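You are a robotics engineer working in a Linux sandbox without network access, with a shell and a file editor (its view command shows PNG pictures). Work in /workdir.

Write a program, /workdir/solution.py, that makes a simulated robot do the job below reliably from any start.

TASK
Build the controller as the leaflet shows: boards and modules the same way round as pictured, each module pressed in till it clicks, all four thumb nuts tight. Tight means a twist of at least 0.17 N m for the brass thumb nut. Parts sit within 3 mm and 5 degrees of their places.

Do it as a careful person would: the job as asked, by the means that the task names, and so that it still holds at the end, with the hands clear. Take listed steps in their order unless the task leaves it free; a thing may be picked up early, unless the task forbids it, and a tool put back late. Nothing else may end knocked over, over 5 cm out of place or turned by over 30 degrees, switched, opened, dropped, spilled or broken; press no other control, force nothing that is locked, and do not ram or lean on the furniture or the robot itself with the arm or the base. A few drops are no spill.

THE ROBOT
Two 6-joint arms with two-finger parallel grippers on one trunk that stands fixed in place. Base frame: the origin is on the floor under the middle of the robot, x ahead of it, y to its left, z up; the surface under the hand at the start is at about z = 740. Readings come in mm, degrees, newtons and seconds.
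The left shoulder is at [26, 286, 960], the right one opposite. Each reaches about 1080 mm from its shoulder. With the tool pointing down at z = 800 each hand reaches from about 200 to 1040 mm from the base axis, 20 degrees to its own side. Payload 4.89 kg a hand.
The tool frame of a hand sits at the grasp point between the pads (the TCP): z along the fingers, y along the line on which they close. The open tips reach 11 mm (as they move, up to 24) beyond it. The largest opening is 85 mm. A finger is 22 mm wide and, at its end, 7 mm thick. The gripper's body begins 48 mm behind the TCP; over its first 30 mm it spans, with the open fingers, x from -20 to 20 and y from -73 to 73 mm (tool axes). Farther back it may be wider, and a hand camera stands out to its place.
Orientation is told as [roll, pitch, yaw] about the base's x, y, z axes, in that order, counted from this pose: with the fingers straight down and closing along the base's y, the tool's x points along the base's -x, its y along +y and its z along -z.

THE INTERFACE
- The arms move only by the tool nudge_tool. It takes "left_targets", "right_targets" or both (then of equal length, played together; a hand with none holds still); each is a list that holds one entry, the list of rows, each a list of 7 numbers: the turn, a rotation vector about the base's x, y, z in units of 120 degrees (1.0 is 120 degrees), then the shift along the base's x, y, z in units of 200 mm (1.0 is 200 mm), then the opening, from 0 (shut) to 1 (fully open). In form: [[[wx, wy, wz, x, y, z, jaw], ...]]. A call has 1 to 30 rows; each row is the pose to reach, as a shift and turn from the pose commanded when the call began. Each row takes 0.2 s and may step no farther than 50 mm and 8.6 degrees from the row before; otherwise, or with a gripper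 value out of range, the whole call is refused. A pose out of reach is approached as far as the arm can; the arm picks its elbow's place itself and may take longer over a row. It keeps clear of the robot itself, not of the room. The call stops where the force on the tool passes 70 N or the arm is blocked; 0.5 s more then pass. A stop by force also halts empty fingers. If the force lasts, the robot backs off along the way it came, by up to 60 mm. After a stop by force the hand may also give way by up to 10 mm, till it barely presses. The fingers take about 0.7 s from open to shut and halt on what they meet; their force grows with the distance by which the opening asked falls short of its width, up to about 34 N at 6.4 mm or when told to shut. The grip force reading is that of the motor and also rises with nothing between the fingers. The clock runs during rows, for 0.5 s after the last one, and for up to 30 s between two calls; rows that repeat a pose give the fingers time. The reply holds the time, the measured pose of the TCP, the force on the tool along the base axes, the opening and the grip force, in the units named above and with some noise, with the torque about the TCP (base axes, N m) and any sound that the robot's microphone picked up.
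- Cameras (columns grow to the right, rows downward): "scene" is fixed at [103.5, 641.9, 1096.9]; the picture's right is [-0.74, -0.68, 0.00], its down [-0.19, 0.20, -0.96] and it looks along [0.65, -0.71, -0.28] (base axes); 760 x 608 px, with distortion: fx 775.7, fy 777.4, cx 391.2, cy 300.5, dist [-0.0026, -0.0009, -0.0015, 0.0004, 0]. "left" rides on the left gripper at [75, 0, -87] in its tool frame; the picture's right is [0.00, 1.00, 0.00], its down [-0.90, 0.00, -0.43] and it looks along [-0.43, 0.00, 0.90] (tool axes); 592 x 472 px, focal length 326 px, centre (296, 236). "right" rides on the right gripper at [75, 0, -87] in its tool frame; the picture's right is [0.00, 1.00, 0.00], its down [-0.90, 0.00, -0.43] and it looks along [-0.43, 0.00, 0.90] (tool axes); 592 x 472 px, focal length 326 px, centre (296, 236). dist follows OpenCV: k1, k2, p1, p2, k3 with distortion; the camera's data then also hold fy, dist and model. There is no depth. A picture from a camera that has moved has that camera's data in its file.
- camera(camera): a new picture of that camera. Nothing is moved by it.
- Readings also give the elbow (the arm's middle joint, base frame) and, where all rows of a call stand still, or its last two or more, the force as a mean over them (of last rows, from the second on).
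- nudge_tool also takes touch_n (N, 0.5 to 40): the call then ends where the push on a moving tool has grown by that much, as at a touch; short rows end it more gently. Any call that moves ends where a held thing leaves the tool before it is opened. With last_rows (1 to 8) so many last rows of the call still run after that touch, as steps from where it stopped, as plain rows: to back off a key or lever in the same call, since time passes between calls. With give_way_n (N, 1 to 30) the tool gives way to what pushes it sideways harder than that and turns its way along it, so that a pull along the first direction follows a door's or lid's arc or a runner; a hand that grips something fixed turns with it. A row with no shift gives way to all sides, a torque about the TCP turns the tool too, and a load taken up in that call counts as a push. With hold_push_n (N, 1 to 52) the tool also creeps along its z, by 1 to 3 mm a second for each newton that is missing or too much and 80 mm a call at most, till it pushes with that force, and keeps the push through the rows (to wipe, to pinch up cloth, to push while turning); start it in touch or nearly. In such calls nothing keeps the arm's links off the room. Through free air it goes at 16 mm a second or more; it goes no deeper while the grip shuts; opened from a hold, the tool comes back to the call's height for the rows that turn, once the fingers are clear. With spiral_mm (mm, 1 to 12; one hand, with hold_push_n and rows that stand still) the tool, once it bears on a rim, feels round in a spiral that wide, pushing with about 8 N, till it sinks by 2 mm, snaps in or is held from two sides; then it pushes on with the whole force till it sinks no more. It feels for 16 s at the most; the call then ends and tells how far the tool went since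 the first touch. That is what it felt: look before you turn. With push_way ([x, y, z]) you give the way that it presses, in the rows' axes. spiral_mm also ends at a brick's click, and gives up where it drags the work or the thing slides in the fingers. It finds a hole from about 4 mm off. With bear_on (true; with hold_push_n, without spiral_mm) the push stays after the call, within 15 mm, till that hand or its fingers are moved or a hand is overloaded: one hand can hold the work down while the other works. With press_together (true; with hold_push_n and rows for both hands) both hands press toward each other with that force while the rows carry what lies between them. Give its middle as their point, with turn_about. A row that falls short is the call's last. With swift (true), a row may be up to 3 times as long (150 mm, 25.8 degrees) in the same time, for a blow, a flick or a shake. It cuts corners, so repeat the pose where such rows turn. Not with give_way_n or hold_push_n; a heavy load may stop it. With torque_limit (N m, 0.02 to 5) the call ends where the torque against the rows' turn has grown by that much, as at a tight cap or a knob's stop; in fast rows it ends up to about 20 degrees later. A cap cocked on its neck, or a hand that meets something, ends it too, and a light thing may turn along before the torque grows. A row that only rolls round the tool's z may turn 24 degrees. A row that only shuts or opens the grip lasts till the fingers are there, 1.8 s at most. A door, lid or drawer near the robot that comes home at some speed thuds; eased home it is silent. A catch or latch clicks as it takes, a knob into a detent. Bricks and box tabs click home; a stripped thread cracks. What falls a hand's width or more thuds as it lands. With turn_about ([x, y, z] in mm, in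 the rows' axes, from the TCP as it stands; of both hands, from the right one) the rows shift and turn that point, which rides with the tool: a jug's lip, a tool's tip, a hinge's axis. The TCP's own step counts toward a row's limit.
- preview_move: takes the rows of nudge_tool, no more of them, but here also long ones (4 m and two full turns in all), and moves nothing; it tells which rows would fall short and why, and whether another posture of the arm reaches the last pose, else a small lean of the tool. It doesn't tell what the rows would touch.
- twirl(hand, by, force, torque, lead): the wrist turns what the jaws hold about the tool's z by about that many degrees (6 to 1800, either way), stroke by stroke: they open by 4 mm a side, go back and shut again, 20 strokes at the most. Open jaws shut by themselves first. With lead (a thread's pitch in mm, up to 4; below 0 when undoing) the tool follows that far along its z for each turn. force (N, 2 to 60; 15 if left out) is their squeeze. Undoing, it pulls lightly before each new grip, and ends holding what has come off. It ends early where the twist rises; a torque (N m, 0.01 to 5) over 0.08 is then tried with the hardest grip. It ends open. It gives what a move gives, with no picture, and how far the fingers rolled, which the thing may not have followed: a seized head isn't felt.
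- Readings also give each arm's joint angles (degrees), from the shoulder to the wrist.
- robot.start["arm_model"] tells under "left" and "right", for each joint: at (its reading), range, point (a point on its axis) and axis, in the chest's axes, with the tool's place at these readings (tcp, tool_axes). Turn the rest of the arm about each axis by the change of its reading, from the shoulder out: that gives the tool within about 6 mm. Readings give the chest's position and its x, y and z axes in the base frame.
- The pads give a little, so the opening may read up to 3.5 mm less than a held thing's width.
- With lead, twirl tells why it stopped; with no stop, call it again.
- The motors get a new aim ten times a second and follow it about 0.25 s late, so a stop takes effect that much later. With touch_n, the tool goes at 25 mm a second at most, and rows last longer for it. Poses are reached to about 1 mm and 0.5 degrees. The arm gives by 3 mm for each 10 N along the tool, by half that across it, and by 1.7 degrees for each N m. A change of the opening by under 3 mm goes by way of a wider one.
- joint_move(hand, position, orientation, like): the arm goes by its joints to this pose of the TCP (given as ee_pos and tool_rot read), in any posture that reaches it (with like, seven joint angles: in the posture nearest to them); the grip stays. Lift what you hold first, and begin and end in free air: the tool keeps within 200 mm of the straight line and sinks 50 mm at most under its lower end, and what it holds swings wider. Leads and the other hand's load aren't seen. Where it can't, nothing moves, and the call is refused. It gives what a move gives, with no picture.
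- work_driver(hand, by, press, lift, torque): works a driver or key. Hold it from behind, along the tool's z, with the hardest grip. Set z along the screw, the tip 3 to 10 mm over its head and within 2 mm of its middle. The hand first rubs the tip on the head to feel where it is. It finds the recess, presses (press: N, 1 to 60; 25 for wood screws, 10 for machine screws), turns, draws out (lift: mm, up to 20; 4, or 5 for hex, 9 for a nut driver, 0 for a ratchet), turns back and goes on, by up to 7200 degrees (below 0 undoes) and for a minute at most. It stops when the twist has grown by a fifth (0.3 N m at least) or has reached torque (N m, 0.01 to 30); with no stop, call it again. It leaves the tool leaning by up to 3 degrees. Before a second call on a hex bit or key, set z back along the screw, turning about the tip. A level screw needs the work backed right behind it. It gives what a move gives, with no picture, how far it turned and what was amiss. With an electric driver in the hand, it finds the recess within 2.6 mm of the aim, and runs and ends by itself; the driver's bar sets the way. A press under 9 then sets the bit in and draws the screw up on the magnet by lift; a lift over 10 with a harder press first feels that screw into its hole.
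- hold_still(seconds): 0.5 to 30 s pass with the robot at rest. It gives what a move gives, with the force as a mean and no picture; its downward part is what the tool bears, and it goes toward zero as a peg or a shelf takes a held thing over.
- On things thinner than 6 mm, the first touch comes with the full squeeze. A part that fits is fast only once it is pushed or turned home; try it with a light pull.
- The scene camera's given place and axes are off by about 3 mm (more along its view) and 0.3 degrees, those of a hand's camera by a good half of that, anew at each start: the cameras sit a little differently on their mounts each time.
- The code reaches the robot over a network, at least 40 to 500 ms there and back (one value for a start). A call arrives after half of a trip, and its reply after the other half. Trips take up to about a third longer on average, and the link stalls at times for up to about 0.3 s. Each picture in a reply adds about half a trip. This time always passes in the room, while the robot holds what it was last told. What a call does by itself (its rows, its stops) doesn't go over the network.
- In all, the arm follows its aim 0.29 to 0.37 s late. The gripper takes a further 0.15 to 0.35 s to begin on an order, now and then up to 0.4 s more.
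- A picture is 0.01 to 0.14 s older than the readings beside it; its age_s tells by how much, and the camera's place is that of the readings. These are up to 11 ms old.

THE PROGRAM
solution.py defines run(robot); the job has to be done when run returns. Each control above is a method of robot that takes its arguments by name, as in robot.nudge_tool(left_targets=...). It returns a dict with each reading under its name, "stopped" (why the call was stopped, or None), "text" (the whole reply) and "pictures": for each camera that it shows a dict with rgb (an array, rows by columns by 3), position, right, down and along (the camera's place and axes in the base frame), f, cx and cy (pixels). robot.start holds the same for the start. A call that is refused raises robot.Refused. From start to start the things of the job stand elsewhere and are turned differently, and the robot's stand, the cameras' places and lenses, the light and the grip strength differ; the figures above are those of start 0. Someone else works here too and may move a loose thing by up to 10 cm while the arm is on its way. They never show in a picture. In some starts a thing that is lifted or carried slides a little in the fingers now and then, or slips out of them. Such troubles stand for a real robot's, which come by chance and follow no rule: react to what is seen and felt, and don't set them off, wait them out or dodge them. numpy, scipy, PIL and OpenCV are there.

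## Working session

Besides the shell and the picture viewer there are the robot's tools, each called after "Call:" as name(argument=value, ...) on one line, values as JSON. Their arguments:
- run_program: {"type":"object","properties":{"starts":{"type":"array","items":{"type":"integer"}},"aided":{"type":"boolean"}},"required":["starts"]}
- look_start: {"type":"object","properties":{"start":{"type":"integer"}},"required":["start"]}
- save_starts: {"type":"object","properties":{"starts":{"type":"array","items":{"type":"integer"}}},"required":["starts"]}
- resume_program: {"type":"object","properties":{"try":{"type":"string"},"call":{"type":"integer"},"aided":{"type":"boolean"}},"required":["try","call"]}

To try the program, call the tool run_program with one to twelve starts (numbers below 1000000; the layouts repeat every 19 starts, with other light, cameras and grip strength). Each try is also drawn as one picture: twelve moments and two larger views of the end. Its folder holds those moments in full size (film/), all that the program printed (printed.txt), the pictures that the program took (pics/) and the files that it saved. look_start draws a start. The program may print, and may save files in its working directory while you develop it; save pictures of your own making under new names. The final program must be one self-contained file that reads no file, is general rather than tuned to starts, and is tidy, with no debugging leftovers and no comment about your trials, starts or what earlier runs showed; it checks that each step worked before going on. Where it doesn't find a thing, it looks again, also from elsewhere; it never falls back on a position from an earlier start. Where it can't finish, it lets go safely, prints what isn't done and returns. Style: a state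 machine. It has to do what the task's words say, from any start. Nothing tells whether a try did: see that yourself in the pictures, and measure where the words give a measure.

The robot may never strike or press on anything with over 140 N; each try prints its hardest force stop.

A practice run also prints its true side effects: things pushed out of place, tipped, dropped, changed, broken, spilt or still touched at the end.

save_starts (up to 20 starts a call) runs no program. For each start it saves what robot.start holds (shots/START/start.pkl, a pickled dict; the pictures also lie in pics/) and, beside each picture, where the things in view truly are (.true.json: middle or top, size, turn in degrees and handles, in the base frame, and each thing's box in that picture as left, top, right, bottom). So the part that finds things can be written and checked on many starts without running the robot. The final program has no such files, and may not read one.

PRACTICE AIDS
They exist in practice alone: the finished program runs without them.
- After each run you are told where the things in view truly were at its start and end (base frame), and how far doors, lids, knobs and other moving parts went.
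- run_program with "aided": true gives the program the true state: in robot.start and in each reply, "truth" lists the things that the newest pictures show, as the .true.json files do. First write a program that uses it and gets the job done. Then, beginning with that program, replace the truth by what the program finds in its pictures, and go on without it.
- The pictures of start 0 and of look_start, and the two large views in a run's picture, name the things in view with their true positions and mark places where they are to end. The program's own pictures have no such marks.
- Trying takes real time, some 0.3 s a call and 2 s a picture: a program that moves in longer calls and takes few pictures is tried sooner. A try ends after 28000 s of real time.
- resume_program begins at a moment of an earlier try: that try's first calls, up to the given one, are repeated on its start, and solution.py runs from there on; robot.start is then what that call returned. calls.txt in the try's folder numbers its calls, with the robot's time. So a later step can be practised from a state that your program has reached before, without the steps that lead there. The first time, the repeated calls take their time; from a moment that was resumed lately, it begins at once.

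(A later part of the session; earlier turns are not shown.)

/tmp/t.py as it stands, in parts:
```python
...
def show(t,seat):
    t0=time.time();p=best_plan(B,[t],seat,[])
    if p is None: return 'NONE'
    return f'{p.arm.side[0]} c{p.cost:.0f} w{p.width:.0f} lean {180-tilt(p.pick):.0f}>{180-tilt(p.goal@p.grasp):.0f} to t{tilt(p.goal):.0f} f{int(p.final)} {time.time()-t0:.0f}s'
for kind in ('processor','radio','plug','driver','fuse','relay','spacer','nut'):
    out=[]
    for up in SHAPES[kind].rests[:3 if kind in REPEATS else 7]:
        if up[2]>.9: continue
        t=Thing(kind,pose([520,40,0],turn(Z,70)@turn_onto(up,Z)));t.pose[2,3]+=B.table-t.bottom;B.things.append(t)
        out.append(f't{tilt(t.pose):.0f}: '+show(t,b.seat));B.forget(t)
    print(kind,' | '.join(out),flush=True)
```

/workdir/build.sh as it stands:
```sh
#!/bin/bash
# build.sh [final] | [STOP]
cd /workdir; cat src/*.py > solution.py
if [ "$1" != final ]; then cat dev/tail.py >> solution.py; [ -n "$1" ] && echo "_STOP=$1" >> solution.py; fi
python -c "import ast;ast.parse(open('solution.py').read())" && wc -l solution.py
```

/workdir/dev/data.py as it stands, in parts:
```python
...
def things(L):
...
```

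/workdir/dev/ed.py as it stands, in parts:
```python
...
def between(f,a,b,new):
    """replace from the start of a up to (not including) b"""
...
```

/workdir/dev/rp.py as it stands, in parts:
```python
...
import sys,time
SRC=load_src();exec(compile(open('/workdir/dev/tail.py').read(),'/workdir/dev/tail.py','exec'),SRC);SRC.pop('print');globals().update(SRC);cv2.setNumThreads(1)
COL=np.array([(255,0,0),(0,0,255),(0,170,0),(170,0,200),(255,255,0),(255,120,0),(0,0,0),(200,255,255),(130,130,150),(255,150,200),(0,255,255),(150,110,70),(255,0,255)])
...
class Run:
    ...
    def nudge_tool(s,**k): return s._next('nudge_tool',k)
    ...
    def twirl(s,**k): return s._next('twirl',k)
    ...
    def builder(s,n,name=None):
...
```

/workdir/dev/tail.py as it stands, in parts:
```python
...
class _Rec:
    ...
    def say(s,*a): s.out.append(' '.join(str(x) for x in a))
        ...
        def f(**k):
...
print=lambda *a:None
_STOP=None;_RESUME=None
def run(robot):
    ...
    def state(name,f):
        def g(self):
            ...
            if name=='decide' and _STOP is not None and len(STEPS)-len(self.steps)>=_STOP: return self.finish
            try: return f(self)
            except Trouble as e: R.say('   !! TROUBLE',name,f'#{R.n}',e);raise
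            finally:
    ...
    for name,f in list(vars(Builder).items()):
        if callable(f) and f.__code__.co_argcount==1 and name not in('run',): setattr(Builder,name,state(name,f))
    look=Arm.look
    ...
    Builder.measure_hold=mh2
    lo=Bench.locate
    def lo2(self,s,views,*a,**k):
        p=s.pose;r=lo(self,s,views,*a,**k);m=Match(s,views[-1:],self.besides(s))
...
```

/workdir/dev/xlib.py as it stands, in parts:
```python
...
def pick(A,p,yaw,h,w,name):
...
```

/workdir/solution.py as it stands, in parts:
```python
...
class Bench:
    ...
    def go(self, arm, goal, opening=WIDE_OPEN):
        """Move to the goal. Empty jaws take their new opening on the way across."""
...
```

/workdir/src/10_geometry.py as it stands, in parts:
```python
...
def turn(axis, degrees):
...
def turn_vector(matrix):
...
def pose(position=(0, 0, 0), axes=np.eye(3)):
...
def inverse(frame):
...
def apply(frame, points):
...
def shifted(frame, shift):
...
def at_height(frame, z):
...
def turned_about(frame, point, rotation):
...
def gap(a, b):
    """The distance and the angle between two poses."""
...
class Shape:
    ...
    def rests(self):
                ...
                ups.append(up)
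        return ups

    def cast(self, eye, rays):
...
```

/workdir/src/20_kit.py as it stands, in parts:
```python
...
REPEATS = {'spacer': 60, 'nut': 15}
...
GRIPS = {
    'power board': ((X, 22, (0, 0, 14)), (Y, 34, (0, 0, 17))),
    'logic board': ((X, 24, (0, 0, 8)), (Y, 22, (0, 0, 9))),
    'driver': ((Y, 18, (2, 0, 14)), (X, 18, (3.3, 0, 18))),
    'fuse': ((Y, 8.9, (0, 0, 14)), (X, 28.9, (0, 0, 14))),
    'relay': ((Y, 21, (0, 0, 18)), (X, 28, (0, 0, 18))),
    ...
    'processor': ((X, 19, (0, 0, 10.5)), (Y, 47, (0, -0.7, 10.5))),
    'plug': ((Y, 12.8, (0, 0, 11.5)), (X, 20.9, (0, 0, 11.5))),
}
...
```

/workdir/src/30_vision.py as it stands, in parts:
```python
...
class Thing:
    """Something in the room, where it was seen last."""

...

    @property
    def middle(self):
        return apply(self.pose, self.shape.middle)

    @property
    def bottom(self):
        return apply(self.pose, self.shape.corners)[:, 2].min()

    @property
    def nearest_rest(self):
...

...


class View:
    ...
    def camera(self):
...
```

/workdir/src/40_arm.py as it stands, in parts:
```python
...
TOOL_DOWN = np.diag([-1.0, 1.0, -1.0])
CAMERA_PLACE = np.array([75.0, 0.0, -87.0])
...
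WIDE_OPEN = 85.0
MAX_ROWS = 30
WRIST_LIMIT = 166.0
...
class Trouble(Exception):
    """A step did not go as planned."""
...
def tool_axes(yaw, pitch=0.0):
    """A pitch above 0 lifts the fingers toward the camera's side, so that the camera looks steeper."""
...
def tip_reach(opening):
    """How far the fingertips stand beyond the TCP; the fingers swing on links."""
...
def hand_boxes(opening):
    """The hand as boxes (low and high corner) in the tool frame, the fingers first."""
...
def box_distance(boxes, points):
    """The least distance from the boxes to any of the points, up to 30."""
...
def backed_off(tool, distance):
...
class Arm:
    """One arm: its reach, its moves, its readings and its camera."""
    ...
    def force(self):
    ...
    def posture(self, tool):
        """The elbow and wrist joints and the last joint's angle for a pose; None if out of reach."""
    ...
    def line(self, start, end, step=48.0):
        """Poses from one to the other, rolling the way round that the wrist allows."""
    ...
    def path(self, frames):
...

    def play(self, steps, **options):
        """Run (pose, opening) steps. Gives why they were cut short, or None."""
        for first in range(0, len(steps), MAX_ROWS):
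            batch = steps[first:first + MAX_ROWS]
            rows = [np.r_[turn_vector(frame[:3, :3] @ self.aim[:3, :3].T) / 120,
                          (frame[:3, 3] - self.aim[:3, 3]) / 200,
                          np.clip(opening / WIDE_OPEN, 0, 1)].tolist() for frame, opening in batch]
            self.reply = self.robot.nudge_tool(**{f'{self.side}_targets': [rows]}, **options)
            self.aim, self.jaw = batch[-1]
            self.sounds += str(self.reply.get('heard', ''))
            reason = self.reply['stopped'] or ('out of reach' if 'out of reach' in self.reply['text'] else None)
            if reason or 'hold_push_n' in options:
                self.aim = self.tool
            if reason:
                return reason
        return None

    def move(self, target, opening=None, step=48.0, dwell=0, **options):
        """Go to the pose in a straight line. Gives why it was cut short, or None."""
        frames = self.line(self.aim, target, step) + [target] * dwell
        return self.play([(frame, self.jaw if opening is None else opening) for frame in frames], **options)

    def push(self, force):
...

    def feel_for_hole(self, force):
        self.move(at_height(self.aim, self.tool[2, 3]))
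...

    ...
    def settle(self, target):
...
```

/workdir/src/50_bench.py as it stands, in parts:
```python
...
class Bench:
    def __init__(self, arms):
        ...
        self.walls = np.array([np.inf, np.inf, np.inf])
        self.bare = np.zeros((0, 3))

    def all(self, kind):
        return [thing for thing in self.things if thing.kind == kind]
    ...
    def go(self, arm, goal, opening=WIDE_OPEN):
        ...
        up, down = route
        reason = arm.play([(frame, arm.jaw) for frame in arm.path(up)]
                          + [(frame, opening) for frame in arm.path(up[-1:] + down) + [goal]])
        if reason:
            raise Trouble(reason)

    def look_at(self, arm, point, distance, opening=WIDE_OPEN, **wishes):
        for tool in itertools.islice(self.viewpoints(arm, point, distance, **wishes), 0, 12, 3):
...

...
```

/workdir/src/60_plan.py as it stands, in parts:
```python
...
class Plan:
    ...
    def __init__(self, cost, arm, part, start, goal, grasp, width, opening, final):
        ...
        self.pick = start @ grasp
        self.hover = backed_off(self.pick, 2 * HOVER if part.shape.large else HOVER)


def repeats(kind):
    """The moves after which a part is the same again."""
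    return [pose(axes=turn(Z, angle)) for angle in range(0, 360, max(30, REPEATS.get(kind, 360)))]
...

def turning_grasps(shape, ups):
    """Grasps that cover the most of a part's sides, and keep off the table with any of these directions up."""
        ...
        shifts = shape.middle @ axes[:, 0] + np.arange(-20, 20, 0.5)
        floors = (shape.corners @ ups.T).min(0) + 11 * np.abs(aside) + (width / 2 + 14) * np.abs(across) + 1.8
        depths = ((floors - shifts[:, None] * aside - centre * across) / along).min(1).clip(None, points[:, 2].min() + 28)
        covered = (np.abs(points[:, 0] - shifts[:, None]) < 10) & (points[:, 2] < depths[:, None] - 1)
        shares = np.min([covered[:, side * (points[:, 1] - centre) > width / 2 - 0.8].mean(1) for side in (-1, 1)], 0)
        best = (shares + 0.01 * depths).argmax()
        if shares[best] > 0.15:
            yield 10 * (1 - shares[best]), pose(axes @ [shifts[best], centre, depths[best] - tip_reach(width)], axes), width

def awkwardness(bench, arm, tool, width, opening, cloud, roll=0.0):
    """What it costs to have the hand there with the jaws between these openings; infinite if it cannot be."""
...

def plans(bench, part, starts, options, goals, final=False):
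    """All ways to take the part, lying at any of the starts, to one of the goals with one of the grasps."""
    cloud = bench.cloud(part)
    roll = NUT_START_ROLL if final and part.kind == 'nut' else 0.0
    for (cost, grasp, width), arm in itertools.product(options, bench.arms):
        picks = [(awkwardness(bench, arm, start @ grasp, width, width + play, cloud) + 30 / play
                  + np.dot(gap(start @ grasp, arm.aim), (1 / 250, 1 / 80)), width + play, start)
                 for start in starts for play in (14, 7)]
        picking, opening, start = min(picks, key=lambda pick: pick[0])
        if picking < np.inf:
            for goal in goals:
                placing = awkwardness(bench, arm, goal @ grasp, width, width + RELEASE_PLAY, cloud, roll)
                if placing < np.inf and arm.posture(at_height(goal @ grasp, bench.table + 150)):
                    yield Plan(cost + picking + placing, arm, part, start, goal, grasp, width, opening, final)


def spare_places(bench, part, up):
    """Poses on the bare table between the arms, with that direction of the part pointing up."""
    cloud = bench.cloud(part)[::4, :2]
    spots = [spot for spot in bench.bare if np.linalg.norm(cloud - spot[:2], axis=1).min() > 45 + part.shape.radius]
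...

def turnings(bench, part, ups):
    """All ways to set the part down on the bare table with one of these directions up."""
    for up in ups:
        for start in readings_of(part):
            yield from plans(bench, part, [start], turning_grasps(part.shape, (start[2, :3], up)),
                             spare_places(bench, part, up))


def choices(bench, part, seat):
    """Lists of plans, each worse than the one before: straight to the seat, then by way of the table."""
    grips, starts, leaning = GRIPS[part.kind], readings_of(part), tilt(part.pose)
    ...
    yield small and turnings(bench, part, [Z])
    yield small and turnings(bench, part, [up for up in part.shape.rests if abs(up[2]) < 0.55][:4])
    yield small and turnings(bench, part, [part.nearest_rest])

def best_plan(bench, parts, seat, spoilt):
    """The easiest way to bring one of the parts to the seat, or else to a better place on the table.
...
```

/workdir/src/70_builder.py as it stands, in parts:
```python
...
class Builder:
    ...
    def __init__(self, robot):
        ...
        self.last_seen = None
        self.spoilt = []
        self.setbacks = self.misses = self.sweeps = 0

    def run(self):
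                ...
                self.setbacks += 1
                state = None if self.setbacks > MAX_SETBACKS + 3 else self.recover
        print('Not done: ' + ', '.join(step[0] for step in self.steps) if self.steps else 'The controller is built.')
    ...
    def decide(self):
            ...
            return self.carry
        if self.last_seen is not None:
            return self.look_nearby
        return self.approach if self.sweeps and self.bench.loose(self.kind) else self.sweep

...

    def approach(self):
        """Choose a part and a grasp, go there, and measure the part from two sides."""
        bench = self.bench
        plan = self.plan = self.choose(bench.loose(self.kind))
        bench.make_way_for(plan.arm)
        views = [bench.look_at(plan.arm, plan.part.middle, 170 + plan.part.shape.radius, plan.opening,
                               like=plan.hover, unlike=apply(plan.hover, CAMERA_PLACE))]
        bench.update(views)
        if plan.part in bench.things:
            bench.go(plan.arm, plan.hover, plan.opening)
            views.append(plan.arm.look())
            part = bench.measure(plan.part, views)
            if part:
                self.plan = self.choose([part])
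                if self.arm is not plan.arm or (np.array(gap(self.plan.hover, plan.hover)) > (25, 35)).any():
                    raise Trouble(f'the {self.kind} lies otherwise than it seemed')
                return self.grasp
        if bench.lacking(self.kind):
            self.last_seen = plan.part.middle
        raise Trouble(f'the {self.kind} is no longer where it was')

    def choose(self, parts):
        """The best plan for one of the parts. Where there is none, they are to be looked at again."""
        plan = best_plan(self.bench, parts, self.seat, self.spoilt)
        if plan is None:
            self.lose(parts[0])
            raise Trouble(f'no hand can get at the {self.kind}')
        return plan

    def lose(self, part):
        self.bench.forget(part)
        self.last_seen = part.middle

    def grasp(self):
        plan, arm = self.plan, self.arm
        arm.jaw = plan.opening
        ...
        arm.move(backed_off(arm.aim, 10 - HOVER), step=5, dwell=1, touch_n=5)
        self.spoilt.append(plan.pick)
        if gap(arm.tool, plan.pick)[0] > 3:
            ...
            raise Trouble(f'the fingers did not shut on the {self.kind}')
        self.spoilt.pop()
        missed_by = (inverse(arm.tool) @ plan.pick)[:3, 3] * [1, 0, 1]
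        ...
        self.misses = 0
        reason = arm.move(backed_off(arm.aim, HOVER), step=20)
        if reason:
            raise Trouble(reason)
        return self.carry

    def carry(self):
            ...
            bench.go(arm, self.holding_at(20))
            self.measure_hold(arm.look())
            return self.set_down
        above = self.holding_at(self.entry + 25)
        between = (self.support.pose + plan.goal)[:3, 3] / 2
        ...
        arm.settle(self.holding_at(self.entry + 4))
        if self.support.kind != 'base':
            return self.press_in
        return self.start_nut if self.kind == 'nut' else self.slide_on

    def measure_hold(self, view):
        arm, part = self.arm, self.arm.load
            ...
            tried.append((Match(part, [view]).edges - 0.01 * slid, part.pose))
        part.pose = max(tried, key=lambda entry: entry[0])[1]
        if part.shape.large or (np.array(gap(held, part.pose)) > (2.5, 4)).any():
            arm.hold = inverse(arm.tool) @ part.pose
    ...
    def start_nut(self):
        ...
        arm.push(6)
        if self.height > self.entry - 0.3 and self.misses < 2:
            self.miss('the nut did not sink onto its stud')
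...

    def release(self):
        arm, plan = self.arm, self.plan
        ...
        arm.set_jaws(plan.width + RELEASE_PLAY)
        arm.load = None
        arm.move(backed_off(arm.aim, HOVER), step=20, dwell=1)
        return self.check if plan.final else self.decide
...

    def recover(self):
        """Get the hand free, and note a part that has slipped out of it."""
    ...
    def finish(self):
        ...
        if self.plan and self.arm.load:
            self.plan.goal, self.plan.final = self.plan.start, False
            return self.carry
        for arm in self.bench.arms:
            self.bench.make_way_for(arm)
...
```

```bash
cd /workdir && export OMP_NUM_THREADS=1 && cat > /tmp/e.py <<'E'
from dev.ed import *
# arm
between('40','    def play(self, steps','    def move(','''    def play(self, steps, **options):
        """Run (pose, opening) steps. Tells whether they were ended early by one of the options."""
        for first in range(0, len(steps), MAX_ROWS):
            batch = steps[first:first + MAX_ROWS]
            rows = [np.r_[turn_vector(frame[:3, :3] @ self.aim[:3, :3].T) / 120,
                          (frame[:3, 3] - self.aim[:3, 3]) / 200,
                          np.clip(opening / WIDE_OPEN, 0, 1)].tolist() for frame, opening in batch]
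            self.reply = self.robot.nudge_tool(**{f'{self.side}_targets': [rows]}, **options)
            self.aim, self.jaw = batch[-1]
            self.sounds += str(self.reply.get('heard', ''))
            reason = self.reply['stopped'] or ('out of reach' if 'out of reach' in self.reply['text'] else '')
            if reason or 'hold_push_n' in options:
                self.aim = self.tool
            if reason and (not options or 'left the tool' in reason):
                raise Trouble(reason)
            if reason:
                return True
        return False

''')
sub('40','"""Go to the pose in a straight line. Gives why it was cut short, or None."""','"""Go to the pose in a straight line."""')
sub('40','''    def feel_for_hole(self''','''    def is_held_back(self):
        """Whether what the hand holds resists a light pull."""
        level = self.tool[2, 3]
        self.move(at_height(self.aim, level + 3), step=1.5, dwell=4)
        pull = -self.force[2]
        self.move(at_height(self.aim, level), step=1.5, dwell=1)
        return pull > 1

    def feel_for_hole(self''')
between('50','        reason = arm.play([(frame, arm.jaw)','    def look_at','''        arm.play([(frame, arm.jaw) for frame in arm.path(up)]
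                 + [(frame, opening) for frame in arm.path(up[-1:] + down) + [goal]])

''')
sub('50','''        self.bare = np.zeros((0, 3))
''','''        self.bare = np.zeros((0, 3))
        self.failed_picks = []
''')
# planner
sub('60',"(width / 2 + 14) * np.abs(across) + 1.8","(width / 2 + 14) * np.abs(across) + 1.5")
sub('60',"< 10) & (points[:, 2] < depths[:, None] - 1)","< 10.5) & (points[:, 2] < depths[:, None] - 0.5)")
sub('60',"shares[best] > 0.15","shares[best] > 0.1")
between('60','def plans(bench','def spare_places','''def plans(bench, part, starts, options, goals, final=False):
    """The ways to take a part from one of its starts to one of the goals, those with the easiest pick first."""
    cloud, picks = bench.cloud(part), []
    roll = NUT_START_ROLL if final and part.kind == 'nut' else 0.0
    for (cost, grasp, width), arm in itertools.product(options, bench.arms):
        ways = [(cost + awkwardness(bench, arm, start @ grasp, width, width + play, cloud) + 30 / play
                 + np.dot(gap(start @ grasp, arm.aim), (1 / 250, 1 / 80))
                 + 6 * sum(max(gap(start @ grasp, tool)) < 8 for tool in bench.failed_picks),
                 arm, start, grasp, width, width + play) for start in starts for play in (14, 7)]
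        picks.append(min(ways, key=lambda way: way[0]))
    for (cost, arm, start, grasp, width, opening), goal in itertools.product(
            sorted(picks, key=lambda pick: pick[0]), goals):
        if cost < np.inf:
            cost += awkwardness(bench, arm, goal @ grasp, width, width + RELEASE_PLAY, cloud, roll)
        if cost < np.inf and arm.posture(at_height(goal @ grasp, bench.table + 150)):
            yield Plan(cost, arm, part, start, goal, grasp, width, opening, final)


''')
between('60','def turnings(','def choices','''def turnings(bench, part, ups):
    """Ways to set the part down on the bare table with one of these directions up."""
    for up in ups:
        places = spare_places(bench, part, up)
        for start in readings_of(part):
            options = turning_grasps(part.shape, (start[2, :3], up))
            yield from itertools.islice(plans(bench, part, [start], options, places), 50)


''')
between('60','def best_plan(',None,'''def leads_on(bench, plan, seat, rank):
    """Whether the part, once at the plan's goal, has a choice of a better rank."""
    part, before = plan.part, plan.part.pose
    part.pose = plan.goal
    better = any(any(options or ()) for options in itertools.islice(choices(bench, part, seat), rank))
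    part.pose = before
    return better


def best_plan(bench, parts, seat):
    """The easiest way to bring one of the parts to the seat, or else to a better place on the table."""
    for rank, options in enumerate(zip(*[choices(bench, part, seat) for part in parts])):
        found = [plan for some in options for plan in itertools.islice(some or (), 150)]
        while found:
            best = min(found, key=lambda plan: plan.cost)
            if best.final or leads_on(bench, best, seat, rank):
                return best
            found = [plan for plan in found if plan.goal is not best.goal]
    return None


''')
# builder
sub('70','''        self.spoilt = []
        self.setbacks = self''','''        self.placed = False
        self.setbacks = self''')
sub('70','''        if self.last_seen is not None:
            return self.look_nearby
''','''        if self.placed:
            return self.check
        if self.last_seen is not None:
            return self.look_nearby
''')
between('70','    def approach(self):','    def lose(','''    def approach(self):
        """Choose a part and a grasp, go there, and measure the part from two sides."""
        bench = self.bench
        at_the_seat = [part for part in bench.loose(self.kind) if np.linalg.norm((part.pose - self.seat)[:2, 3]) < 40]
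        plan = self.plan = self.choose(at_the_seat or bench.loose(self.kind))
        bench.make_way_for(plan.arm)
        bench.failed_picks.append(plan.pick)
        views = [bench.look_at(plan.arm, plan.part.middle, 170 + plan.part.shape.radius, plan.opening,
                               like=plan.hover, unlike=apply(plan.hover, CAMERA_PLACE))]
        bench.update(views)
        part = None
        if plan.part in bench.things:
            bench.go(plan.arm, plan.hover, plan.opening)
            part = bench.measure(plan.part, views + [plan.arm.look()])
        if part is None:
            self.last_seen = plan.part.middle if bench.lacking(self.kind) else None
            raise Trouble(f'the {self.kind} is no longer where it was')
        bench.failed_picks.pop()
        self.plan = self.choose([part])
        if self.plan.final and self.fitting == self.slide_on and gap(part.pose, self.seat)[0] < 3:
            self.placed = True
            return self.check
        if self.arm is not plan.arm or (np.array(gap(self.plan.hover, plan.hover)) > (25, 35)).any():
            raise Trouble(f'the {self.kind} lies otherwise than it seemed')
        return self.grasp

    def choose(self, parts):
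        """The best plan for one of the parts. Where there is none, they are to be looked at again."""
        plan = best_plan(self.bench, parts, self.seat)
        if plan is None:
            self.lose(parts[0])
            raise Trouble(f'no hand can get at the {self.kind}')
        return plan

''')
sub('70','''    @property
    def arm(self):''','''    @property
    def fitting(self):
        """The state that gets this step's part onto its seat."""
        if self.support.kind != 'base':
            return self.press_in
        return self.start_nut if self.kind == 'nut' else self.slide_on

    @property
    def arm(self):''')
sub('70','self.spoilt.append(plan.pick)','self.bench.failed_picks.append(plan.pick)')
sub('70','self.spoilt.pop()','self.bench.failed_picks.pop()')
sub('70','''        reason = arm.move(backed_off(arm.aim, HOVER), step=20)
        if reason:
            raise Trouble(reason)
''','''        arm.move(backed_off(arm.aim, HOVER), step=20)
''')
sub('70','''            self.measure_hold(arm.look())
            return self.set_down''','''            self.measure_hold(arm.look())
            arm.settle(self.holding_at(6))
            return self.set_down''')
sub('70','''        if self.support.kind != 'base':
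            return self.press_in
        return self.start_nut if self.kind == 'nut' else self.slide_on

    def measure_hold''','''        return self.fitting

    def measure_hold''')
sub('70','''        part.pose = max(tried, key=lambda entry: entry[0])[1]
''','''        edges, part.pose = max(tried, key=lambda entry: entry[0])
        if part.shape.large and edges < 0.45 and self.plan.final:
            self.plan.turn_back()
            raise Trouble(f'the {self.kind} is not held as it should be')
''')
sub('60','''HOVER if part.shape.large else HOVER)
''','''HOVER if part.shape.large else HOVER)

    def turn_back(self):
        self.goal, self.final = self.start, False
''')
between('70','        if self.height > self.entry - 0.3 and','    def release(','''        if self.height > self.entry - 0.5 or self.misses:
            arm.feel_for_hole(8)
            arm.push(6)
        start, axis = arm.aim, (arm.aim @ arm.hold)[:3, 3]
        stroke = np.arange(8, min(290, WRIST_LIMIT - arm.posture(start)[1]), 8)
        jammed = arm.play([(shifted(turned_about(start, axis, turn(Z, -angle)), -Z * NUT_PITCH * angle / 360), 0)
                           for angle in stroke], torque_limit=0.15)
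        if jammed or not arm.is_held_back():
            arm.move(start)
            self.miss('the nut did not take the thread')
        return self.release

    def miss(self, what):
        """Lift the part off for another try; after several, it goes back to be grasped anew."""
        self.arm.move(at_height(self.arm.aim, self.holding_at(self.entry + 25)[2, 3]), step=15)
        self.misses += 1
        if self.misses == 3:
            self.plan.turn_back()
        raise Trouble(what)

    def set_down(self):
        """Lower the part till it touches what is under it."""
        self.setbacks += 1
        self.arm.move(shifted(self.arm.aim, -Z * (self.height + 10)), step=2, touch_n=3)
        return self.release

''')
between('70','        arm.load = None\n        arm.move(backed_off(arm.aim, HOVER), step=20, dwell=1)','    def recover(','''        arm.load, self.placed = None, plan.final
        arm.move(backed_off(arm.aim, HOVER), step=20, dwell=1)
        return self.decide

    def check(self):
        """See that the part sits where it belongs, if need be from a second side."""
        bench, part = self.bench, self.plan.part
        view = bench.look_at(self.arm, part.middle, 240) if part.shape.large else self.arm.look()
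        if not (self.is_seated(view)
                or self.is_seated(bench.look_at(self.arm, part.middle, 220, unlike=view.camera[:3, 3]))):
            self.placed = False
            self.lose(part)
            raise Trouble(f'the {self.kind} is not at its place')
        return self.tighten if self.kind == 'nut' else self.tick_off

    def is_seated(self, view):
        part = self.plan.part
        if not part.shape.large:
            self.follow_controller([view])
        part.pose = at_height(self.plan.goal, (part.pose if self.kind == 'nut' else self.seat)[2, 3])
        seen, match = self.bench.refitted(part, [view])
        part.pose = seen.pose
        return match.confirms and np.linalg.norm((part.pose - self.seat)[:2, 3]) < 3

    def tighten(self):
        """Run the nut down its stud till the twist has risen to the torque."""
        arm, nut = self.arm, self.plan.part
        tool = pose(apply(nut.pose, self.plan.grasp[:3, 3]), TOOL_DOWN)
        tool = pose(tool[:3, 3], tool_axes(arm.posture(tool)[1] + 60))
        self.bench.go(arm, backed_off(tool, HOVER), self.plan.width + RELEASE_PLAY + 2)
        for _ in range(3):
            arm.settle(tool)
            reply = arm.twirl(by=1080, torque=NUT_TORQUE, lead=NUT_PITCH)
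            gap_left = max(0, (nut.pose - self.seat)[2, 3] - NUT_PITCH * reply['fingers rolled'] / 360)
            nut.pose = at_height(nut.pose, self.seat[2, 3] + gap_left)
            if 'torque' in str(reply['stopped']) and gap_left < 2.5:
                arm.move(backed_off(arm.aim, HOVER), step=20)
                return self.tick_off
            tool = at_height(pose(arm.tool[:3, 3], tool[:3, :3]), (nut.pose @ self.plan.grasp)[2, 3])
        raise Trouble('the nut does not get tight')

    def tick_off(self):
        self.bench.fitted.append(self.plan.part)
        self.bench.failed_picks.clear()
        self.steps.pop(0)
        self.setbacks, self.placed = 0, False
        return self.decide

''')
sub('70','''            self.plan.goal, self.plan.final = self.plan.start, False
            return self.carry
''','''            self.plan.turn_back()
            return self.carry if self.setbacks <= MAX_SETBACKS + 1 else self.set_down
''')
sub('70','MAX_SETBACKS + 3 else','MAX_SETBACKS + 6 else')
sub('/workdir/dev/tail.py',"            try: return f(self)\n","            if name=='decide' and R.t>_LIMIT: R.say('TIME GUARD');return None\n            try: return f(self)\n")
sub('/workdir/dev/tail.py',"_STOP=None;","_LIMIT=3000;_STOP=None;")
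sub('/workdir/dev/tail.py',"not in('run',)","not in('run',)")
sub('/workdir/dev/tail.py',"    lo=Bench.locate\n","""    hb=Arm.is_held_back
    def hb2(a):
        r=hb(a);c=R.calls[-2][3];R.say('      pull',r,c[a.side+'_mean force'],[x[3][a.side+'_ee_pos'][2] for x in R.calls[-3:]]);return r
    Arm.is_held_back=hb2
    lo=Bench.locate
""")
E
python /tmp/e.py; sed -i 's/best_plan(B,\[t\],seat,\[\])/best_plan(B,[t],seat)/; s/pose(\[520,40,0\]/pose([560,-150,0]/; s/show(t,b.seat)/show(t,pose([560,220,760]))/' /tmp/t.py; sed -i 's/^print(\[fmt.*/B.forget(B.all("tray")[0])/' /tmp/t.py; time python /tmp/t.py
```

```text
processor t86: r c11 w47 lean 32>54 to t0 f0 0s | t86: l c10 w47 lean 4>4 to t86 f0 1s | t66: r c9 w47 lean 21>45 to t0 f0 0s | t66: r c12 w47 lean 21>45 to t0 f0 0s | t177: NONE | t145: r c12 w47 lean 1>58 to t86 f0 1s
radio t180: NONE | t75: l c9 w34 lean 15>15 to t75 f0 1s | t75: r c11 w34 lean 30>45 to t0 f0 0s | t171: NONE | t143: r c13 w34 lean 17>51 to t75 f0 0s | t143: r c16 w34 lean 26>42 to t75 f0 1s
plug t90: r c15 w21 lean 54>36 to t0 f0 0s | t90: r c14 w21 lean 36>54 to t0 f0 0s | t90: r c13 w13 lean 36>54 to t0 f0 0s | t90: l c10 w13 lean 0>0 to t90 f0 1s | t165: l c13 w21 lean 39>36 to t90 f0 1s
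driver t102: r c15 w32 lean 57>45 to t0 f0 0s | t102: l c8 w32 lean 3>3 to t102 f0 1s | t60: l c9 w32 lean 42>18 to t0 f0 0s | t60: r c10 w32 lean 42>18 to t0 f0 0s | t180: l c9 w32 lean 27>51 to t102 f0 1s | t105: l c9 w24 lean 12>12 to t105 f0 1s
fuse t89: r c15 w29 lean 53>36 to t0 f0 0s | t89: r c14 w29 lean 35>54 to t0 f0 0s | t180: r c16 w29 lean 54>37 to t89 f0 1s | t88: l c10 w9 lean 2>2 to t88 f0 1s | t88: r c13 w9 lean 34>54 to t0 f0 0s
relay t90: r c14 w28 lean 54>36 to t0 f0 0s | t90: r c14 w28 lean 36>54 to t0 f0 0s | t90: l c12 w21 lean 0>0 to t90 f0 1s | t90: r c14 w21 lean 36>54 to t0 f0 0s | t175: l c12 w28 lean 36>54 to t90 f0 1s
spacer t90: l c17 w13 lean 36>54 to t0 f0 1s | t90: r c16 w13 lean 36>54 to t0 f0 1s | t90: r c17 w13 lean 36>54 to t0 f0 1s
nut t180: NONE | t90: r c20 w23 lean 55>36 to t0 f0 1s
real	0m46.489s
user	0m45.985s
sys	0m0.480s
```

```bash
cd /workdir && export OMP_NUM_THREADS=1 && python - <<'E'
from dev.ed import *
sub('60',"[up for up in part.shape.rests if abs(up[2]) < 0.55][:4])","[up for up in (X, -X, Y, -Y) if np.max(part.shape.rests @ up) > 0.94])")
sub('10',"        return ups\n","        return np.array(ups)\n")
E
sed -i "s/for kind in ('processor','radio','plug','driver','fuse','relay','spacer','nut')/for kind in ('processor','radio','driver','nut')/; s/if up\[2\]>.9: continue/if up[2]>-.5: continue/" /tmp/t.py; python /tmp/t.py
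cat > /tmp/t2.py <<'E'
from dev.rp import *
r=Run('012_start0');b=r.builder(552,'look_nearby');B=b.bench
B.things.append(Thing('processor',pose([467,-40,740],turn(Z,51))))
while b.steps:
    p=best_plan(B,B.loose(b.kind),b.seat);cl=B.cloud(p.part)
    print(b.kind,p.final,p.width,round(p.cost,1),[(w,round(float(box_distance(np.r_[hand_boxes(w)[:2],hand_boxes(w+8)],apply(inverse(b.seat@g),cl))),1)) for c,g,w in grasps(GRIPS[b.kind],(0,))])
    p.part.pose=b.seat;B.fitted.append(p.part);b.steps.pop(0)
E
python /tmp/t2.py
```

```text
processor t177: NONE | t145: r c11 w47 lean 1>54 to t90 f0 0s
radio t180: r c17 w34 lean 36>54 to t90 f0 0s | t171: NONE | t143: r c11 w34 lean 1>54 to t90 f0 0s | t143: l c10 w34 lean 1>54 to t90 f0 0s
driver t180: r c10 w32 lean 36>54 to t90 f0 1s
nut t180: r c15 w23 lean 54>36 to t90 f0 2s
processor True 47 12.6 [(19, 0.9), (19, 0.9), (47, 4.4), (47, 4.4)]
plug False 12.8 7.2 [(12.8, 0.0), (12.8, 0.0), (20.9, 3.9), (20.9, 3.9)]
plug True 12.8 18.6 [(12.8, 1.1), (12.8, 1.1), (20.9, 0.1), (20.9, 0.1)]
```

```bash
cd /workdir && export OMP_NUM_THREADS=1 && python - <<'E'
from dev.ed import *
between('60','def turning_grasps(','def awkwardness','''def pad_contact(points, shift, depth):
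    """How many points each pad meets at least with its tip there, and where along y the two pads halt."""
    outside = np.maximum(np.abs(points[:, 0] - shift) - 11, points[:, 2] - depth)
    near, covered = points[outside < 1, 1], points[outside < -0.5, 1]
    ends = near.min(initial=0), near.max(initial=0)
    return min((np.abs(covered - end) < 0.8).sum() for end in ends), ends


def turning_grasps(shape, ups):
    """Grasps that cover the most of a part's sides and keep off the table, whichever of these directions is up."""
    ups = np.array(ups)
    for axis, flip, pitch in itertools.product((X, Y), (0, 180), range(-180, 180, 9)):
        axes = tool_axes(90 * axis[0] + flip, pitch)
        aside, across, along = (ups @ axes).T
        if along.max() > -0.5 or np.abs(across).max() > 0.3:
            continue
        points, shifts = (shape.points - shape.middle) @ axes, np.arange(-20, 20, 0.5)
        floors = (((shape.corners - shape.middle) @ ups.T).min(0) + 1.5
                  + 11 * np.abs(aside) + (axis @ shape.size / 2 + 14) * np.abs(across))
        depths = ((floors - shifts[:, None] * aside) / along).min(1).clip(None, points[:, 2].min() + 28)
        shift, depth = max(zip(shifts, depths), key=lambda tip: pad_contact(points, *tip)[0] + 0.3 * tip[1])
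        count, (low, high) = pad_contact(points, shift, depth)
        if count >= 3:
            place = shape.middle + axes @ [shift, (low + high) / 2, depth - tip_reach(high - low)]
            yield 20 / np.sqrt(count), pose(place, axes), high - low


''')
sub('20',"'plug': ((Y, 12.8, (0, 0, 11.5)), (X, 20.9, (0, 0, 11.5))),","'plug': (*[(Y, 12.8, (x, 0, 12)) for x in (4, -4)], (X, 20.9, (0, 0, 12))),")
E
sed -i "s/for kind in ('processor','radio','driver','nut')/for kind in ('processor','radio','fuse','spacer','nut')/; s/if up\[2\]>-.5: continue/if up[2]>.9: continue/" /tmp/t.py; python /tmp/t.py;python /tmp/t2.py; ./build.sh
```

```text
processor t86: r c14 w47 lean 32>54 to t0 f0 0s | t86: l c13 w47 lean 13>9 to t90 f0 1s | t66: r c14 w47 lean 21>45 to t0 f0 0s | t66: r c17 w47 lean 21>45 to t0 f0 0s | t177: r c15 w42 lean 36>54 to t90 f0 0s | t145: r c15 w47 lean 1>54 to t90 f0 0s
radio t180: r c15 w18 lean 54>36 to t90 f0 1s | t75: l c12 w34 lean 15>0 to t90 f0 1s | t75: r c12 w34 lean 30>45 to t0 f0 0s | t171: r c15 w26 lean 37>54 to t90 f0 0s | t143: r c12 w34 lean 1>54 to t90 f0 0s | t143: l c12 w34 lean 1>54 to t90 f0 0s
fuse t89: r c13 w29 lean 53>36 to t0 f0 0s | t89: r c12 w29 lean 35>54 to t0 f0 0s | t180: r c13 w9 lean 36>54 to t90 f0 1s | t88: l c10 w9 lean 2>0 to t90 f0 1s | t88: r c11 w9 lean 34>54 to t0 f0 0s
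spacer t90: r c17 w6 lean 54>36 to t0 f0 1s | t90: r c17 w13 lean 36>54 to t0 f0 1s | t90: r c18 w13 lean 36>54 to t0 f0 1s
nut t180: r c14 w23 lean 54>36 to t90 f0 2s | t90: l c20 w23 lean 38>54 to t0 f0 1s
processor True 47 12.6 [(19, 0.9), (19, 0.9), (47, 4.4), (47, 4.4)]
plug True 12.8 11.2 [(12.8, 3.5), (12.8, 3.5), (12.8, 0.0), (12.8, 0.0), (20.9, 3.9), (20.9, 3.9)]
plug True 12.8 14.0 [(12.8, 1.4), (12.8, 1.4), (12.8, 2.9), (12.8, 2.9), (20.9, 0.1), (20.9, 0.1)]
1796 solution.py
```

```bash
cd /workdir && export OMP_NUM_THREADS=1 && python - <<'E'
from dev.ed import *
sub('60','def turning_grasps(shape, ups):','def turning_grasps(part, ups):')
sub('60','    ups = np.array(ups)\n','    shape, ups = part.shape, np.array(ups)\n    narrowest = shape.size * (0.97 if part.kind in REPEATS else 0.75)\n')
sub('60','if count >= 3:','if count >= 3 and high - low > axis @ narrowest:')
sub('60','turning_grasps(part.shape, (','turning_grasps(part, (')
E
sed -i "s/for kind in ('processor','radio','fuse','spacer','nut')/for kind in ('spacer','nut')/" /tmp/t.py; python /tmp/t.py; ./build.sh
```

```text
spacer t90: l c17 w13 lean 36>54 to t0 f0 1s | t90: r c17 w13 lean 36>54 to t0 f0 1s | t90: r c18 w13 lean 36>54 to t0 f0 1s
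nut t180: r c14 w23 lean 54>36 to t90 f0 2s | t90: l c20 w23 lean 38>54 to t0 f0 2s
1797 solution.py
```

Call:
run_program(starts=[5,17,13,16], aided=true)

```text
start 5: the program ran to its end; ended at 1509 s after 654 calls; force stops 0; side effects: none; picture: runs/013_start5/film.png
truly, at the start (base frame, mm): controller base middle [768.0, 40.0, 775.0], turned -90.0 degrees; power board middle [649.0, 274.0, 768.0], turned -127.0 degrees; logic board middle [817.0, 330.0, 764.0], turned -83.0 degrees; long red spacer middle [625.0, -197.0, 746.0], turned -95.0 degrees; long red spacer middle [735.0, -332.0, 763.0], turned -70.0 degrees; long red spacer middle [920.0, -27.0, 763.0], turned -10.0 degrees; long red spacer middle [758.0, -270.0, 767.0], turned 69.0 degrees; motor driver module middle [652.0, -26.0, 753.0], turned -165.0 degrees; motor driver module middle [888.0, 65.0, 753.0], turned -67.0 degrees; plug-in relay middle [857.0, -222.0, 762.0], turned 41.0 degrees; blade fuse middle [611.0, 85.0, 754.0], turned 4.0 degrees; processor module middle [527.0, -120.0, 750.0], turned 93.0 degrees; radio module middle [889.0, -121.0, 754.0], turned 177.0 degrees; terminal plug middle [781.0, -183.0, 756.0], turned 180.0 degrees; terminal plug middle [901.0, 10.0, 752.0], turned -131.0 degrees; brass thumb nut middle [564.0, -26.0, 746.0], turned 150.0 degrees
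truly, at the end (base frame, mm): controller base middle [763.0, 40.0, 775.0], turned -90.0 degrees; power board middle [763.0, 39.0, 771.0], turned -90.0 degrees; logic board middle [760.0, 40.0, 814.0], turned -90.0 degrees; long red spacer middle [721.0, 111.0, 780.0], turned -149.0 degrees; long red spacer middle [806.0, -32.0, 780.0], turned -146.0 degrees; long red spacer middle [722.0, -32.0, 780.0], turned 25.0 degrees; long red spacer middle [805.0, 112.0, 780.0], turned 30.0 degrees; motor driver module middle [742.0, 81.0, 772.0], turned -90.0 degrees; processor module middle [763.0, 79.0, 817.0], turned -90.0 degrees; radio module middle [765.0, 1.0, 816.0], turned -90.0 degrees; terminal plug middle [801.0, 59.0, 819.0], turned -90.0 degrees; terminal plug middle [801.0, 21.0, 819.0], turned -90.0 degrees; brass thumb nut middle [805.0, 112.0, 811.0], turned -132.0 degrees; brass thumb nut middle [805.0, -32.0, 811.0], turned 23.0 degrees; brass thumb nut middle [721.0, -32.0, 811.0], turned 68.0 degrees; brass thumb nut middle [721.0, 112.0, 811.0], turned -76.0 degrees

start 17: the program ran to its end; ended at 1720 s after 692 calls; force stops 0; side effects: none; picture: runs/013_start17/film.png
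truly, at the start (base frame, mm): controller base middle [668.0, 33.0, 775.0], turned -89.0 degrees; power board middle [553.0, 260.0, 770.0], turned 61.0 degrees; logic board middle [722.0, 372.0, 765.0], turned -78.0 degrees; long red spacer middle [503.0, -209.0, 763.0], turned -115.0 degrees; long red spacer middle [599.0, -204.0, 767.0], turned -138.0 degrees; long red spacer middle [481.0, -14.0, 763.0], turned -110.0 degrees; long red spacer middle [671.0, -422.0, 763.0], turned -79.0 degrees; motor driver module middle [785.0, -15.0, 753.0], turned -67.0 degrees; motor driver module middle [709.0, -372.0, 753.0], turned 42.0 degrees; plug-in relay middle [459.0, -167.0, 758.0], turned -102.0 degrees; blade fuse middle [818.0, -343.0, 754.0], turned 29.0 degrees; processor module middle [829.0, -192.0, 749.0], turned -10.0 degrees; radio module middle [600.0, -136.0, 754.0], turned 83.0 degrees; terminal plug middle [569.0, 20.0, 752.0], turned -24.0 degrees; terminal plug middle [556.0, 80.0, 752.0], turned -98.0 degrees; brass thumb nut middle [785.0, 125.0, 746.0], turned -170.0 degrees
truly, at the end (base frame, mm): controller base middle [667.0, 36.0, 775.0], turned -90.0 degrees; power board middle [667.0, 36.0, 771.0], turned -91.0 degrees; logic board middle [664.0, 36.0, 814.0], turned -91.0 degrees; long red spacer middle [624.0, -36.0, 780.0], turned -68.0 degrees; long red spacer middle [709.0, 108.0, 780.0], turned -35.0 degrees; long red spacer middle [625.0, 109.0, 780.0], turned -91.0 degrees; motor driver module middle [646.0, 79.0, 772.0], turned -91.0 degrees; motor driver module middle [688.0, 78.0, 772.0], turned -91.0 degrees; plug-in relay middle [685.0, -7.0, 777.0], turned -91.0 degrees; blade fuse middle [643.0, -6.0, 773.0], turned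 -91.0 degrees; processor module middle [666.0, 75.0, 818.0], turned -91.0 degrees; radio module middle [668.0, -3.0, 816.0], turned -91.0 degrees; terminal plug middle [704.0, 17.0, 819.0], turned -90.0 degrees; terminal plug middle [705.0, 55.0, 819.0], turned -90.0 degrees; brass thumb nut middle [709.0, 107.0, 811.0], turned -77.0 degrees; brass thumb nut middle [624.0, -36.0, 811.0], turned 84.0 degrees

start 13: the program ran to its end; ended at 1602 s after 687 calls; force stops 0; side effects: none; picture: runs/013_start13/film.png
truly, at the start (base frame, mm): controller base middle [711.0, 58.0, 775.0], turned -11.0 degrees; power board middle [546.0, 305.0, 768.0], turned 146.0 degrees; logic board middle [748.0, 289.0, 765.0], turned -86.0 degrees; long red spacer middle [906.0, -257.0, 763.0], turned 159.0 degrees; long red spacer middle [791.0, -377.0, 763.0], turned -63.0 degrees; long red spacer middle [865.0, -212.0, 763.0], turned -61.0 degrees; long red spacer middle [742.0, -373.0, 763.0], turned -38.0 degrees; motor driver module middle [608.0, -172.0, 757.0], turned -33.0 degrees; motor driver module middle [675.0, -273.0, 757.0], turned -25.0 degrees; plug-in relay middle [615.0, -330.0, 758.0], turned -65.0 degrees; blade fuse middle [510.0, 100.0, 754.0], turned 58.0 degrees; processor module middle [758.0, -190.0, 754.0], turned 93.0 degrees; radio module middle [503.0, -159.0, 750.0], turned -137.0 degrees; terminal plug middle [441.0, -14.0, 752.0], turned 107.0 degrees; terminal plug middle [756.0, -231.0, 756.0], turned -114.0 degrees; brass thumb nut middle [728.0, -329.0, 746.0], turned 7.0 degrees
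truly, at the end (base frame, mm): controller base middle [711.0, 59.0, 775.0], turned -11.0 degrees; power board middle [711.0, 58.0, 771.0], turned -11.0 degrees; logic board middle [710.0, 56.0, 814.0], turned -12.0 degrees; long red spacer middle [632.0, 32.0, 780.0], turned 108.0 degrees; long red spacer middle [648.0, 114.0, 780.0], turned -83.0 degrees; motor driver module middle [666.0, 46.0, 772.0], turned -12.0 degrees; blade fuse middle [749.0, 27.0, 773.0], turned -11.0 degrees; processor module middle [672.0, 66.0, 817.0], turned -11.0 degrees; radio module middle [749.0, 53.0, 816.0], turned -12.0 degrees; terminal plug middle [700.0, 100.0, 819.0], turned -11.0 degrees; terminal plug middle [737.0, 92.0, 819.0], turned -12.0 degrees; brass thumb nut middle [773.0, 4.0, 811.0], turned 56.0 degrees; brass thumb nut middle [632.0, 32.0, 811.0], turned 88.0 degrees; brass thumb nut middle [649.0, 114.0, 811.0], turned -122.0 degrees; brass thumb nut middle [790.0, 86.0, 811.0], turned -99.0 degrees; board tray middle [685.0, 285.0, 747.0], turned -86.0 degrees

start 16: the program ran to its end; ended at 2236 s after 656 calls; force stops 0; side effects: none; picture: runs/013_start16/film.png
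truly, at the start (base frame, mm): controller base middle [708.0, 62.0, 775.0], turned 6.0 degrees; power board middle [542.0, 362.0, 768.0], turned 79.0 degrees; logic board middle [684.0, 365.0, 765.0], turned 95.0 degrees; long red spacer middle [444.0, -194.0, 763.0], turned -134.0 degrees; long red spacer middle [960.0, -207.0, 763.0], turned -12.0 degrees; long red spacer middle [862.0, -183.0, 763.0], turned 61.0 degrees; long red spacer middle [543.0, -312.0, 763.0], turned 73.0 degrees; motor driver module middle [438.0, -34.0, 753.0], turned 109.0 degrees; motor driver module middle [621.0, -363.0, 753.0], turned 121.0 degrees; plug-in relay middle [613.0, -261.0, 762.0], turned 165.0 degrees; blade fuse middle [528.0, 2.0, 754.0], turned -97.0 degrees; processor module middle [595.0, -66.0, 752.0], turned -169.0 degrees; radio module middle [828.0, -367.0, 750.0], turned 20.0 degrees; terminal plug middle [750.0, -252.0, 756.0], turned -84.0 degrees; terminal plug middle [551.0, 107.0, 752.0], turned 51.0 degrees; brass thumb nut middle [436.0, -291.0, 746.0], turned -176.0 degrees
truly, at the end (base frame, mm): controller base middle [706.0, 60.0, 775.0], turned 6.0 degrees; power board middle [706.0, 59.0, 771.0], turned 7.0 degrees; logic board middle [707.0, 57.0, 814.0], turned 6.0 degrees; long red spacer middle [639.0, 10.0, 780.0], turned -56.0 degrees; long red spacer middle [630.0, 93.0, 780.0], turned 68.0 degrees; motor driver module middle [662.0, 76.0, 772.0], turned 6.0 degrees; motor driver module middle [667.0, 34.0, 772.0], turned 7.0 degrees; blade fuse middle [752.0, 42.0, 773.0], turned 7.0 degrees; processor module middle [668.0, 54.0, 817.0], turned 6.0 degrees; radio module middle [745.0, 65.0, 816.0], turned 7.0 degrees; terminal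 plug middle [684.0, 95.0, 819.0], turned 6.0 degrees; terminal plug middle [722.0, 99.0, 819.0], turned 6.0 degrees; brass thumb nut middle [630.0, 94.0, 811.0], turned -49.0 degrees; brass thumb nut middle [782.0, 26.0, 811.0], turned -37.0 degrees; brass thumb nut middle [639.0, 10.0, 811.0], turned 18.0 degrees; brass thumb nut middle [773.0, 110.0, 811.0], turned -29.0 degrees
```

```bash
cd /workdir && python -m dev.sum 013; grep -h "pull \|twirl" runs/013*/trace.txt | cut -c1-150 | sed 's/stop=//; s/heard=None//' | awk '{printf "%s\n",$0}' | head -70
```

```text
5 (L5) END t=1509 real 2560 cpu 74 left 0 calls 654 mem 264 spirals 3 via table 1 
13 (L13) END t=1602 real 2712 cpu 85 left 0 calls 687 mem 231 spirals 2 via table 2 
    approach #83 driver is no longer where it was; approach #569 processor is no longer where it was; approach #633 plug lies otherwise than it seemed
16 (L16) END t=2235 real 3768 cpu 76 left 0 calls 656 mem 242 spirals 0 via table 0 
    tighten #369 nut does not get tight+
17 (L17) END t=1720 real 2813 cpu 108 left 0 calls 692 mem 257 spirals 1 via table 2 
    carry #480 held thing left tool
      pull True [1.83, -1.55, -7.64] [835.6, 837.9, 835.8]
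      #374 twirl None  F=[0.9, -0.3, -0.2] w=36.6 at=[647.7, 114.2, 835.8] 1080.0
      #380 twirl the twist at the wrist rose to the torque asked for  F=[0.9, 0.6, 0.0] w=36.3 at=[647.6, 114.5, 833.1] 824.0
      pull True [-1.2, -0.66, -7.54] [836.3, 837.6, 836.2]
      #420 twirl None  F=[-0.5, -0.6, -0.8] w=35.0 at=[790.5, 86.3, 833.1] 1080.0
      #426 twirl the twist at the wrist rose to the torque asked for  F=[-0.3, 0.4, -0.3] w=35.5 at=[790.1, 86.3, 831.8] 824.0
      pull True [-0.41, 0.08, -6.58] [836.6, 837.1, 836.8]
      #465 twirl None  F=[0.1, -0.5, 0.4] w=36.5 at=[773.7, 4.1, 833.8] 1080.0
      #471 twirl the twist at the wrist rose to the torque asked for  F=[-0.9, 0.2, -0.2] w=35.5 at=[773.7, 4.1, 834.1] 798.0
      pull True [1.12, 0.6, -7.46] [836.3, 836.8, 836.4]
      #533 twirl None  F=[-0.8, 0.1, 0.5] w=35.0 at=[631.9, 32.4, 834.0] 1080.0
      #535 twirl the twist at the wrist rose to the torque asked for  F=[0.6, 0.2, -0.2] w=35.3 at=[631.4, 31.7, 832.4] 799.0
      pull True [0.24, -0.22, -6.65] [836.4, 837.5, 836.4]
      #357 twirl None  F=[-0.3, 0.0, 0.2] w=35.6 at=[631.7, 94.4, 834.7] 1080.0
      #363 twirl None  F=[-0.1, -0.2, 0.1] w=35.6 at=[631.7, 94.1, 833.4] 878.0
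      #369 twirl None  F=[-0.4, -0.6, 0.0] w=36.5 at=[630.7, 94.7, 832.2] 681.0
      #375 twirl None  F=[-0.6, 0.8, 0.3] w=36.2 at=[630.6, 94.4, 832.1] 930.0
      #381 twirl None  F=[-0.3, 0.5, 0.1] w=35.8 at=[631.0, 94.5, 832.6] 807.0
      #387 twirl None  F=[0.5, 0.1, 0.5] w=35.8 at=[630.5, 94.7, 831.9] 808.0
      #396 twirl None  F=[0.0, 0.4, 0.0] w=35.5 at=[630.0, 94.1, 832.8] 808.0
      #402 twirl the twist at the wrist rose to the torque asked for  F=[-0.2, -0.2, 0.9] w=35.5 at=[629.6, 93.4, 833.1] 8.0
      pull True [2.35, 1.95, -4.95] [836.0, 836.4, 836.3]
      #439 twirl None  F=[0.7, -0.1, 0.8] w=35.8 at=[773.9, 110.7, 833.8] 1080.0
      #445 twirl the twist at the wrist rose to the torque asked for  F=[0.0, -0.7, -0.5] w=35.8 at=[773.9, 111.0, 831.8] 842.0
      pull True [-0.39, 0.42, -6.76] [835.6, 836.1, 835.6]
      #484 twirl None  F=[-0.1, -0.4, -0.1] w=35.5 at=[782.5, 27.0, 834.4] 1080.0
      #490 twirl None  F=[-0.8, 0.5, 0.9] w=35.5 at=[782.2, 27.2, 833.1] 878.0
      #496 twirl the twist at the wrist rose to the torque asked for  F=[-0.3, -0.4, -0.3] w=36.9 at=[782.7, 27.2, 833.7] 18.0
      pull True [0.15, 0.18, -7.05] [839.0, 839.7, 839.0]
      #532 twirl None  F=[-0.3, 0.0, -0.1] w=35.8 at=[639.6, 9.9, 838.0] 1080.0
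      #538 twirl None  F=[-0.5, 1.1, 0.3] w=35.8 at=[639.7, 10.6, 836.2] 878.0
      #540 twirl the twist at the wrist rose to the torque asked for  F=[0.6, -0.1, 0.3] w=36.5 at=[639.3, 11.1, 836.8] 54.0
      pull True [0.59, 1.21, -6.16] [837.0, 837.8, 836.8]
      #368 twirl None  F=[0.2, -1.0, 0.1] w=35.3 at=[710.5, 106.8, 836.0] 1080.0
      #374 twirl the twist at the wrist rose to the torque asked for  F=[-0.7, 0.8, 0.5] w=35.3 at=[710.9, 106.3, 833.6] 798.0
      pull True [-0.22, 0.69, -6.65] [837.8, 838.3, 837.8]
      #413 twirl None  F=[0.1, -0.4, 0.4] w=35.7 at=[711.6, -38.2, 837.2] 1080.0
      #419 twirl the twist at the wrist rose to the torque asked for  F=[1.4, -0.4, 0.4] w=35.2 at=[712.0, -38.1, 832.1] 823.0
      pull True [-1.64, -3.15, -5.0] [837.6, 837.8, 837.6]
      #459 twirl None  F=[-0.2, 0.9, -0.2] w=35.7 at=[624.6, -38.1, 834.1] 1080.0
      #465 twirl the twist at the wrist rose to the torque asked for  F=[-0.4, -0.4, -0.3] w=35.0 at=[624.9, -37.5, 831.9] 823.0
      pull True [2.06, -3.74, -5.28] [835.9, 836.0, 836.0]
      #523 twirl None  F=[0.1, 0.2, -0.7] w=35.2 at=[625.5, 108.6, 834.8] 1080.0
      #529 twirl the twist at the wrist rose to the torque asked for  F=[0.3, 0.1, 0.3] w=35.2 at=[624.6, 107.3, 834.4] 823.0
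      pull True [-1.35, -1.69, -7.29] [836.4, 837.0, 836.7]
      #399 twirl None  F=[-0.3, 0.2, 0.2] w=35.6 at=[809.5, 111.5, 835.7] 1080.0
      #405 twirl the twist at the wrist rose to the torque asked for  F=[-0.2, 0.5, 0.4] w=35.6 at=[809.7, 112.6, 831.3] 798.0
      pull True [0.35, -0.66, -6.33] [836.1, 837.7, 836.2]
      #445 twirl None  F=[0.4, -0.1, 0.3] w=35.5 at=[808.8, -32.9, 834.2] 1080.0
      #451 twirl the twist at the wrist rose to the torque asked for  F=[0.7, 0.9, -0.1] w=36.3 at=[808.5, -32.8, 831.8] 823.0
      pull True [0.3, 0.46, -6.98] [835.3, 835.9, 835.3]
      #488 twirl None  F=[-0.5, 0.2, -0.2] w=36.6 at=[722.7, -33.0, 833.6] 1080.0
      #494 twirl the twist at the wrist rose to the torque asked for  F=[-0.4, 0.2, -0.4] w=35.8 at=[722.4, -32.8, 833.7] 823.0
      pull True [0.56, 3.06, -2.45] [836.6, 836.6, 836.6]
      #532 twirl None  F=[-0.5, 0.2, -0.2] w=36.2 at=[721.7, 111.5, 834.5] 1080.0
      #538 twirl the twist at the wrist rose to the torque asked for  F=[-0.2, 0.8, -0.7] w=36.4 at=[721.6, 111.1, 833.1] 875.0
```

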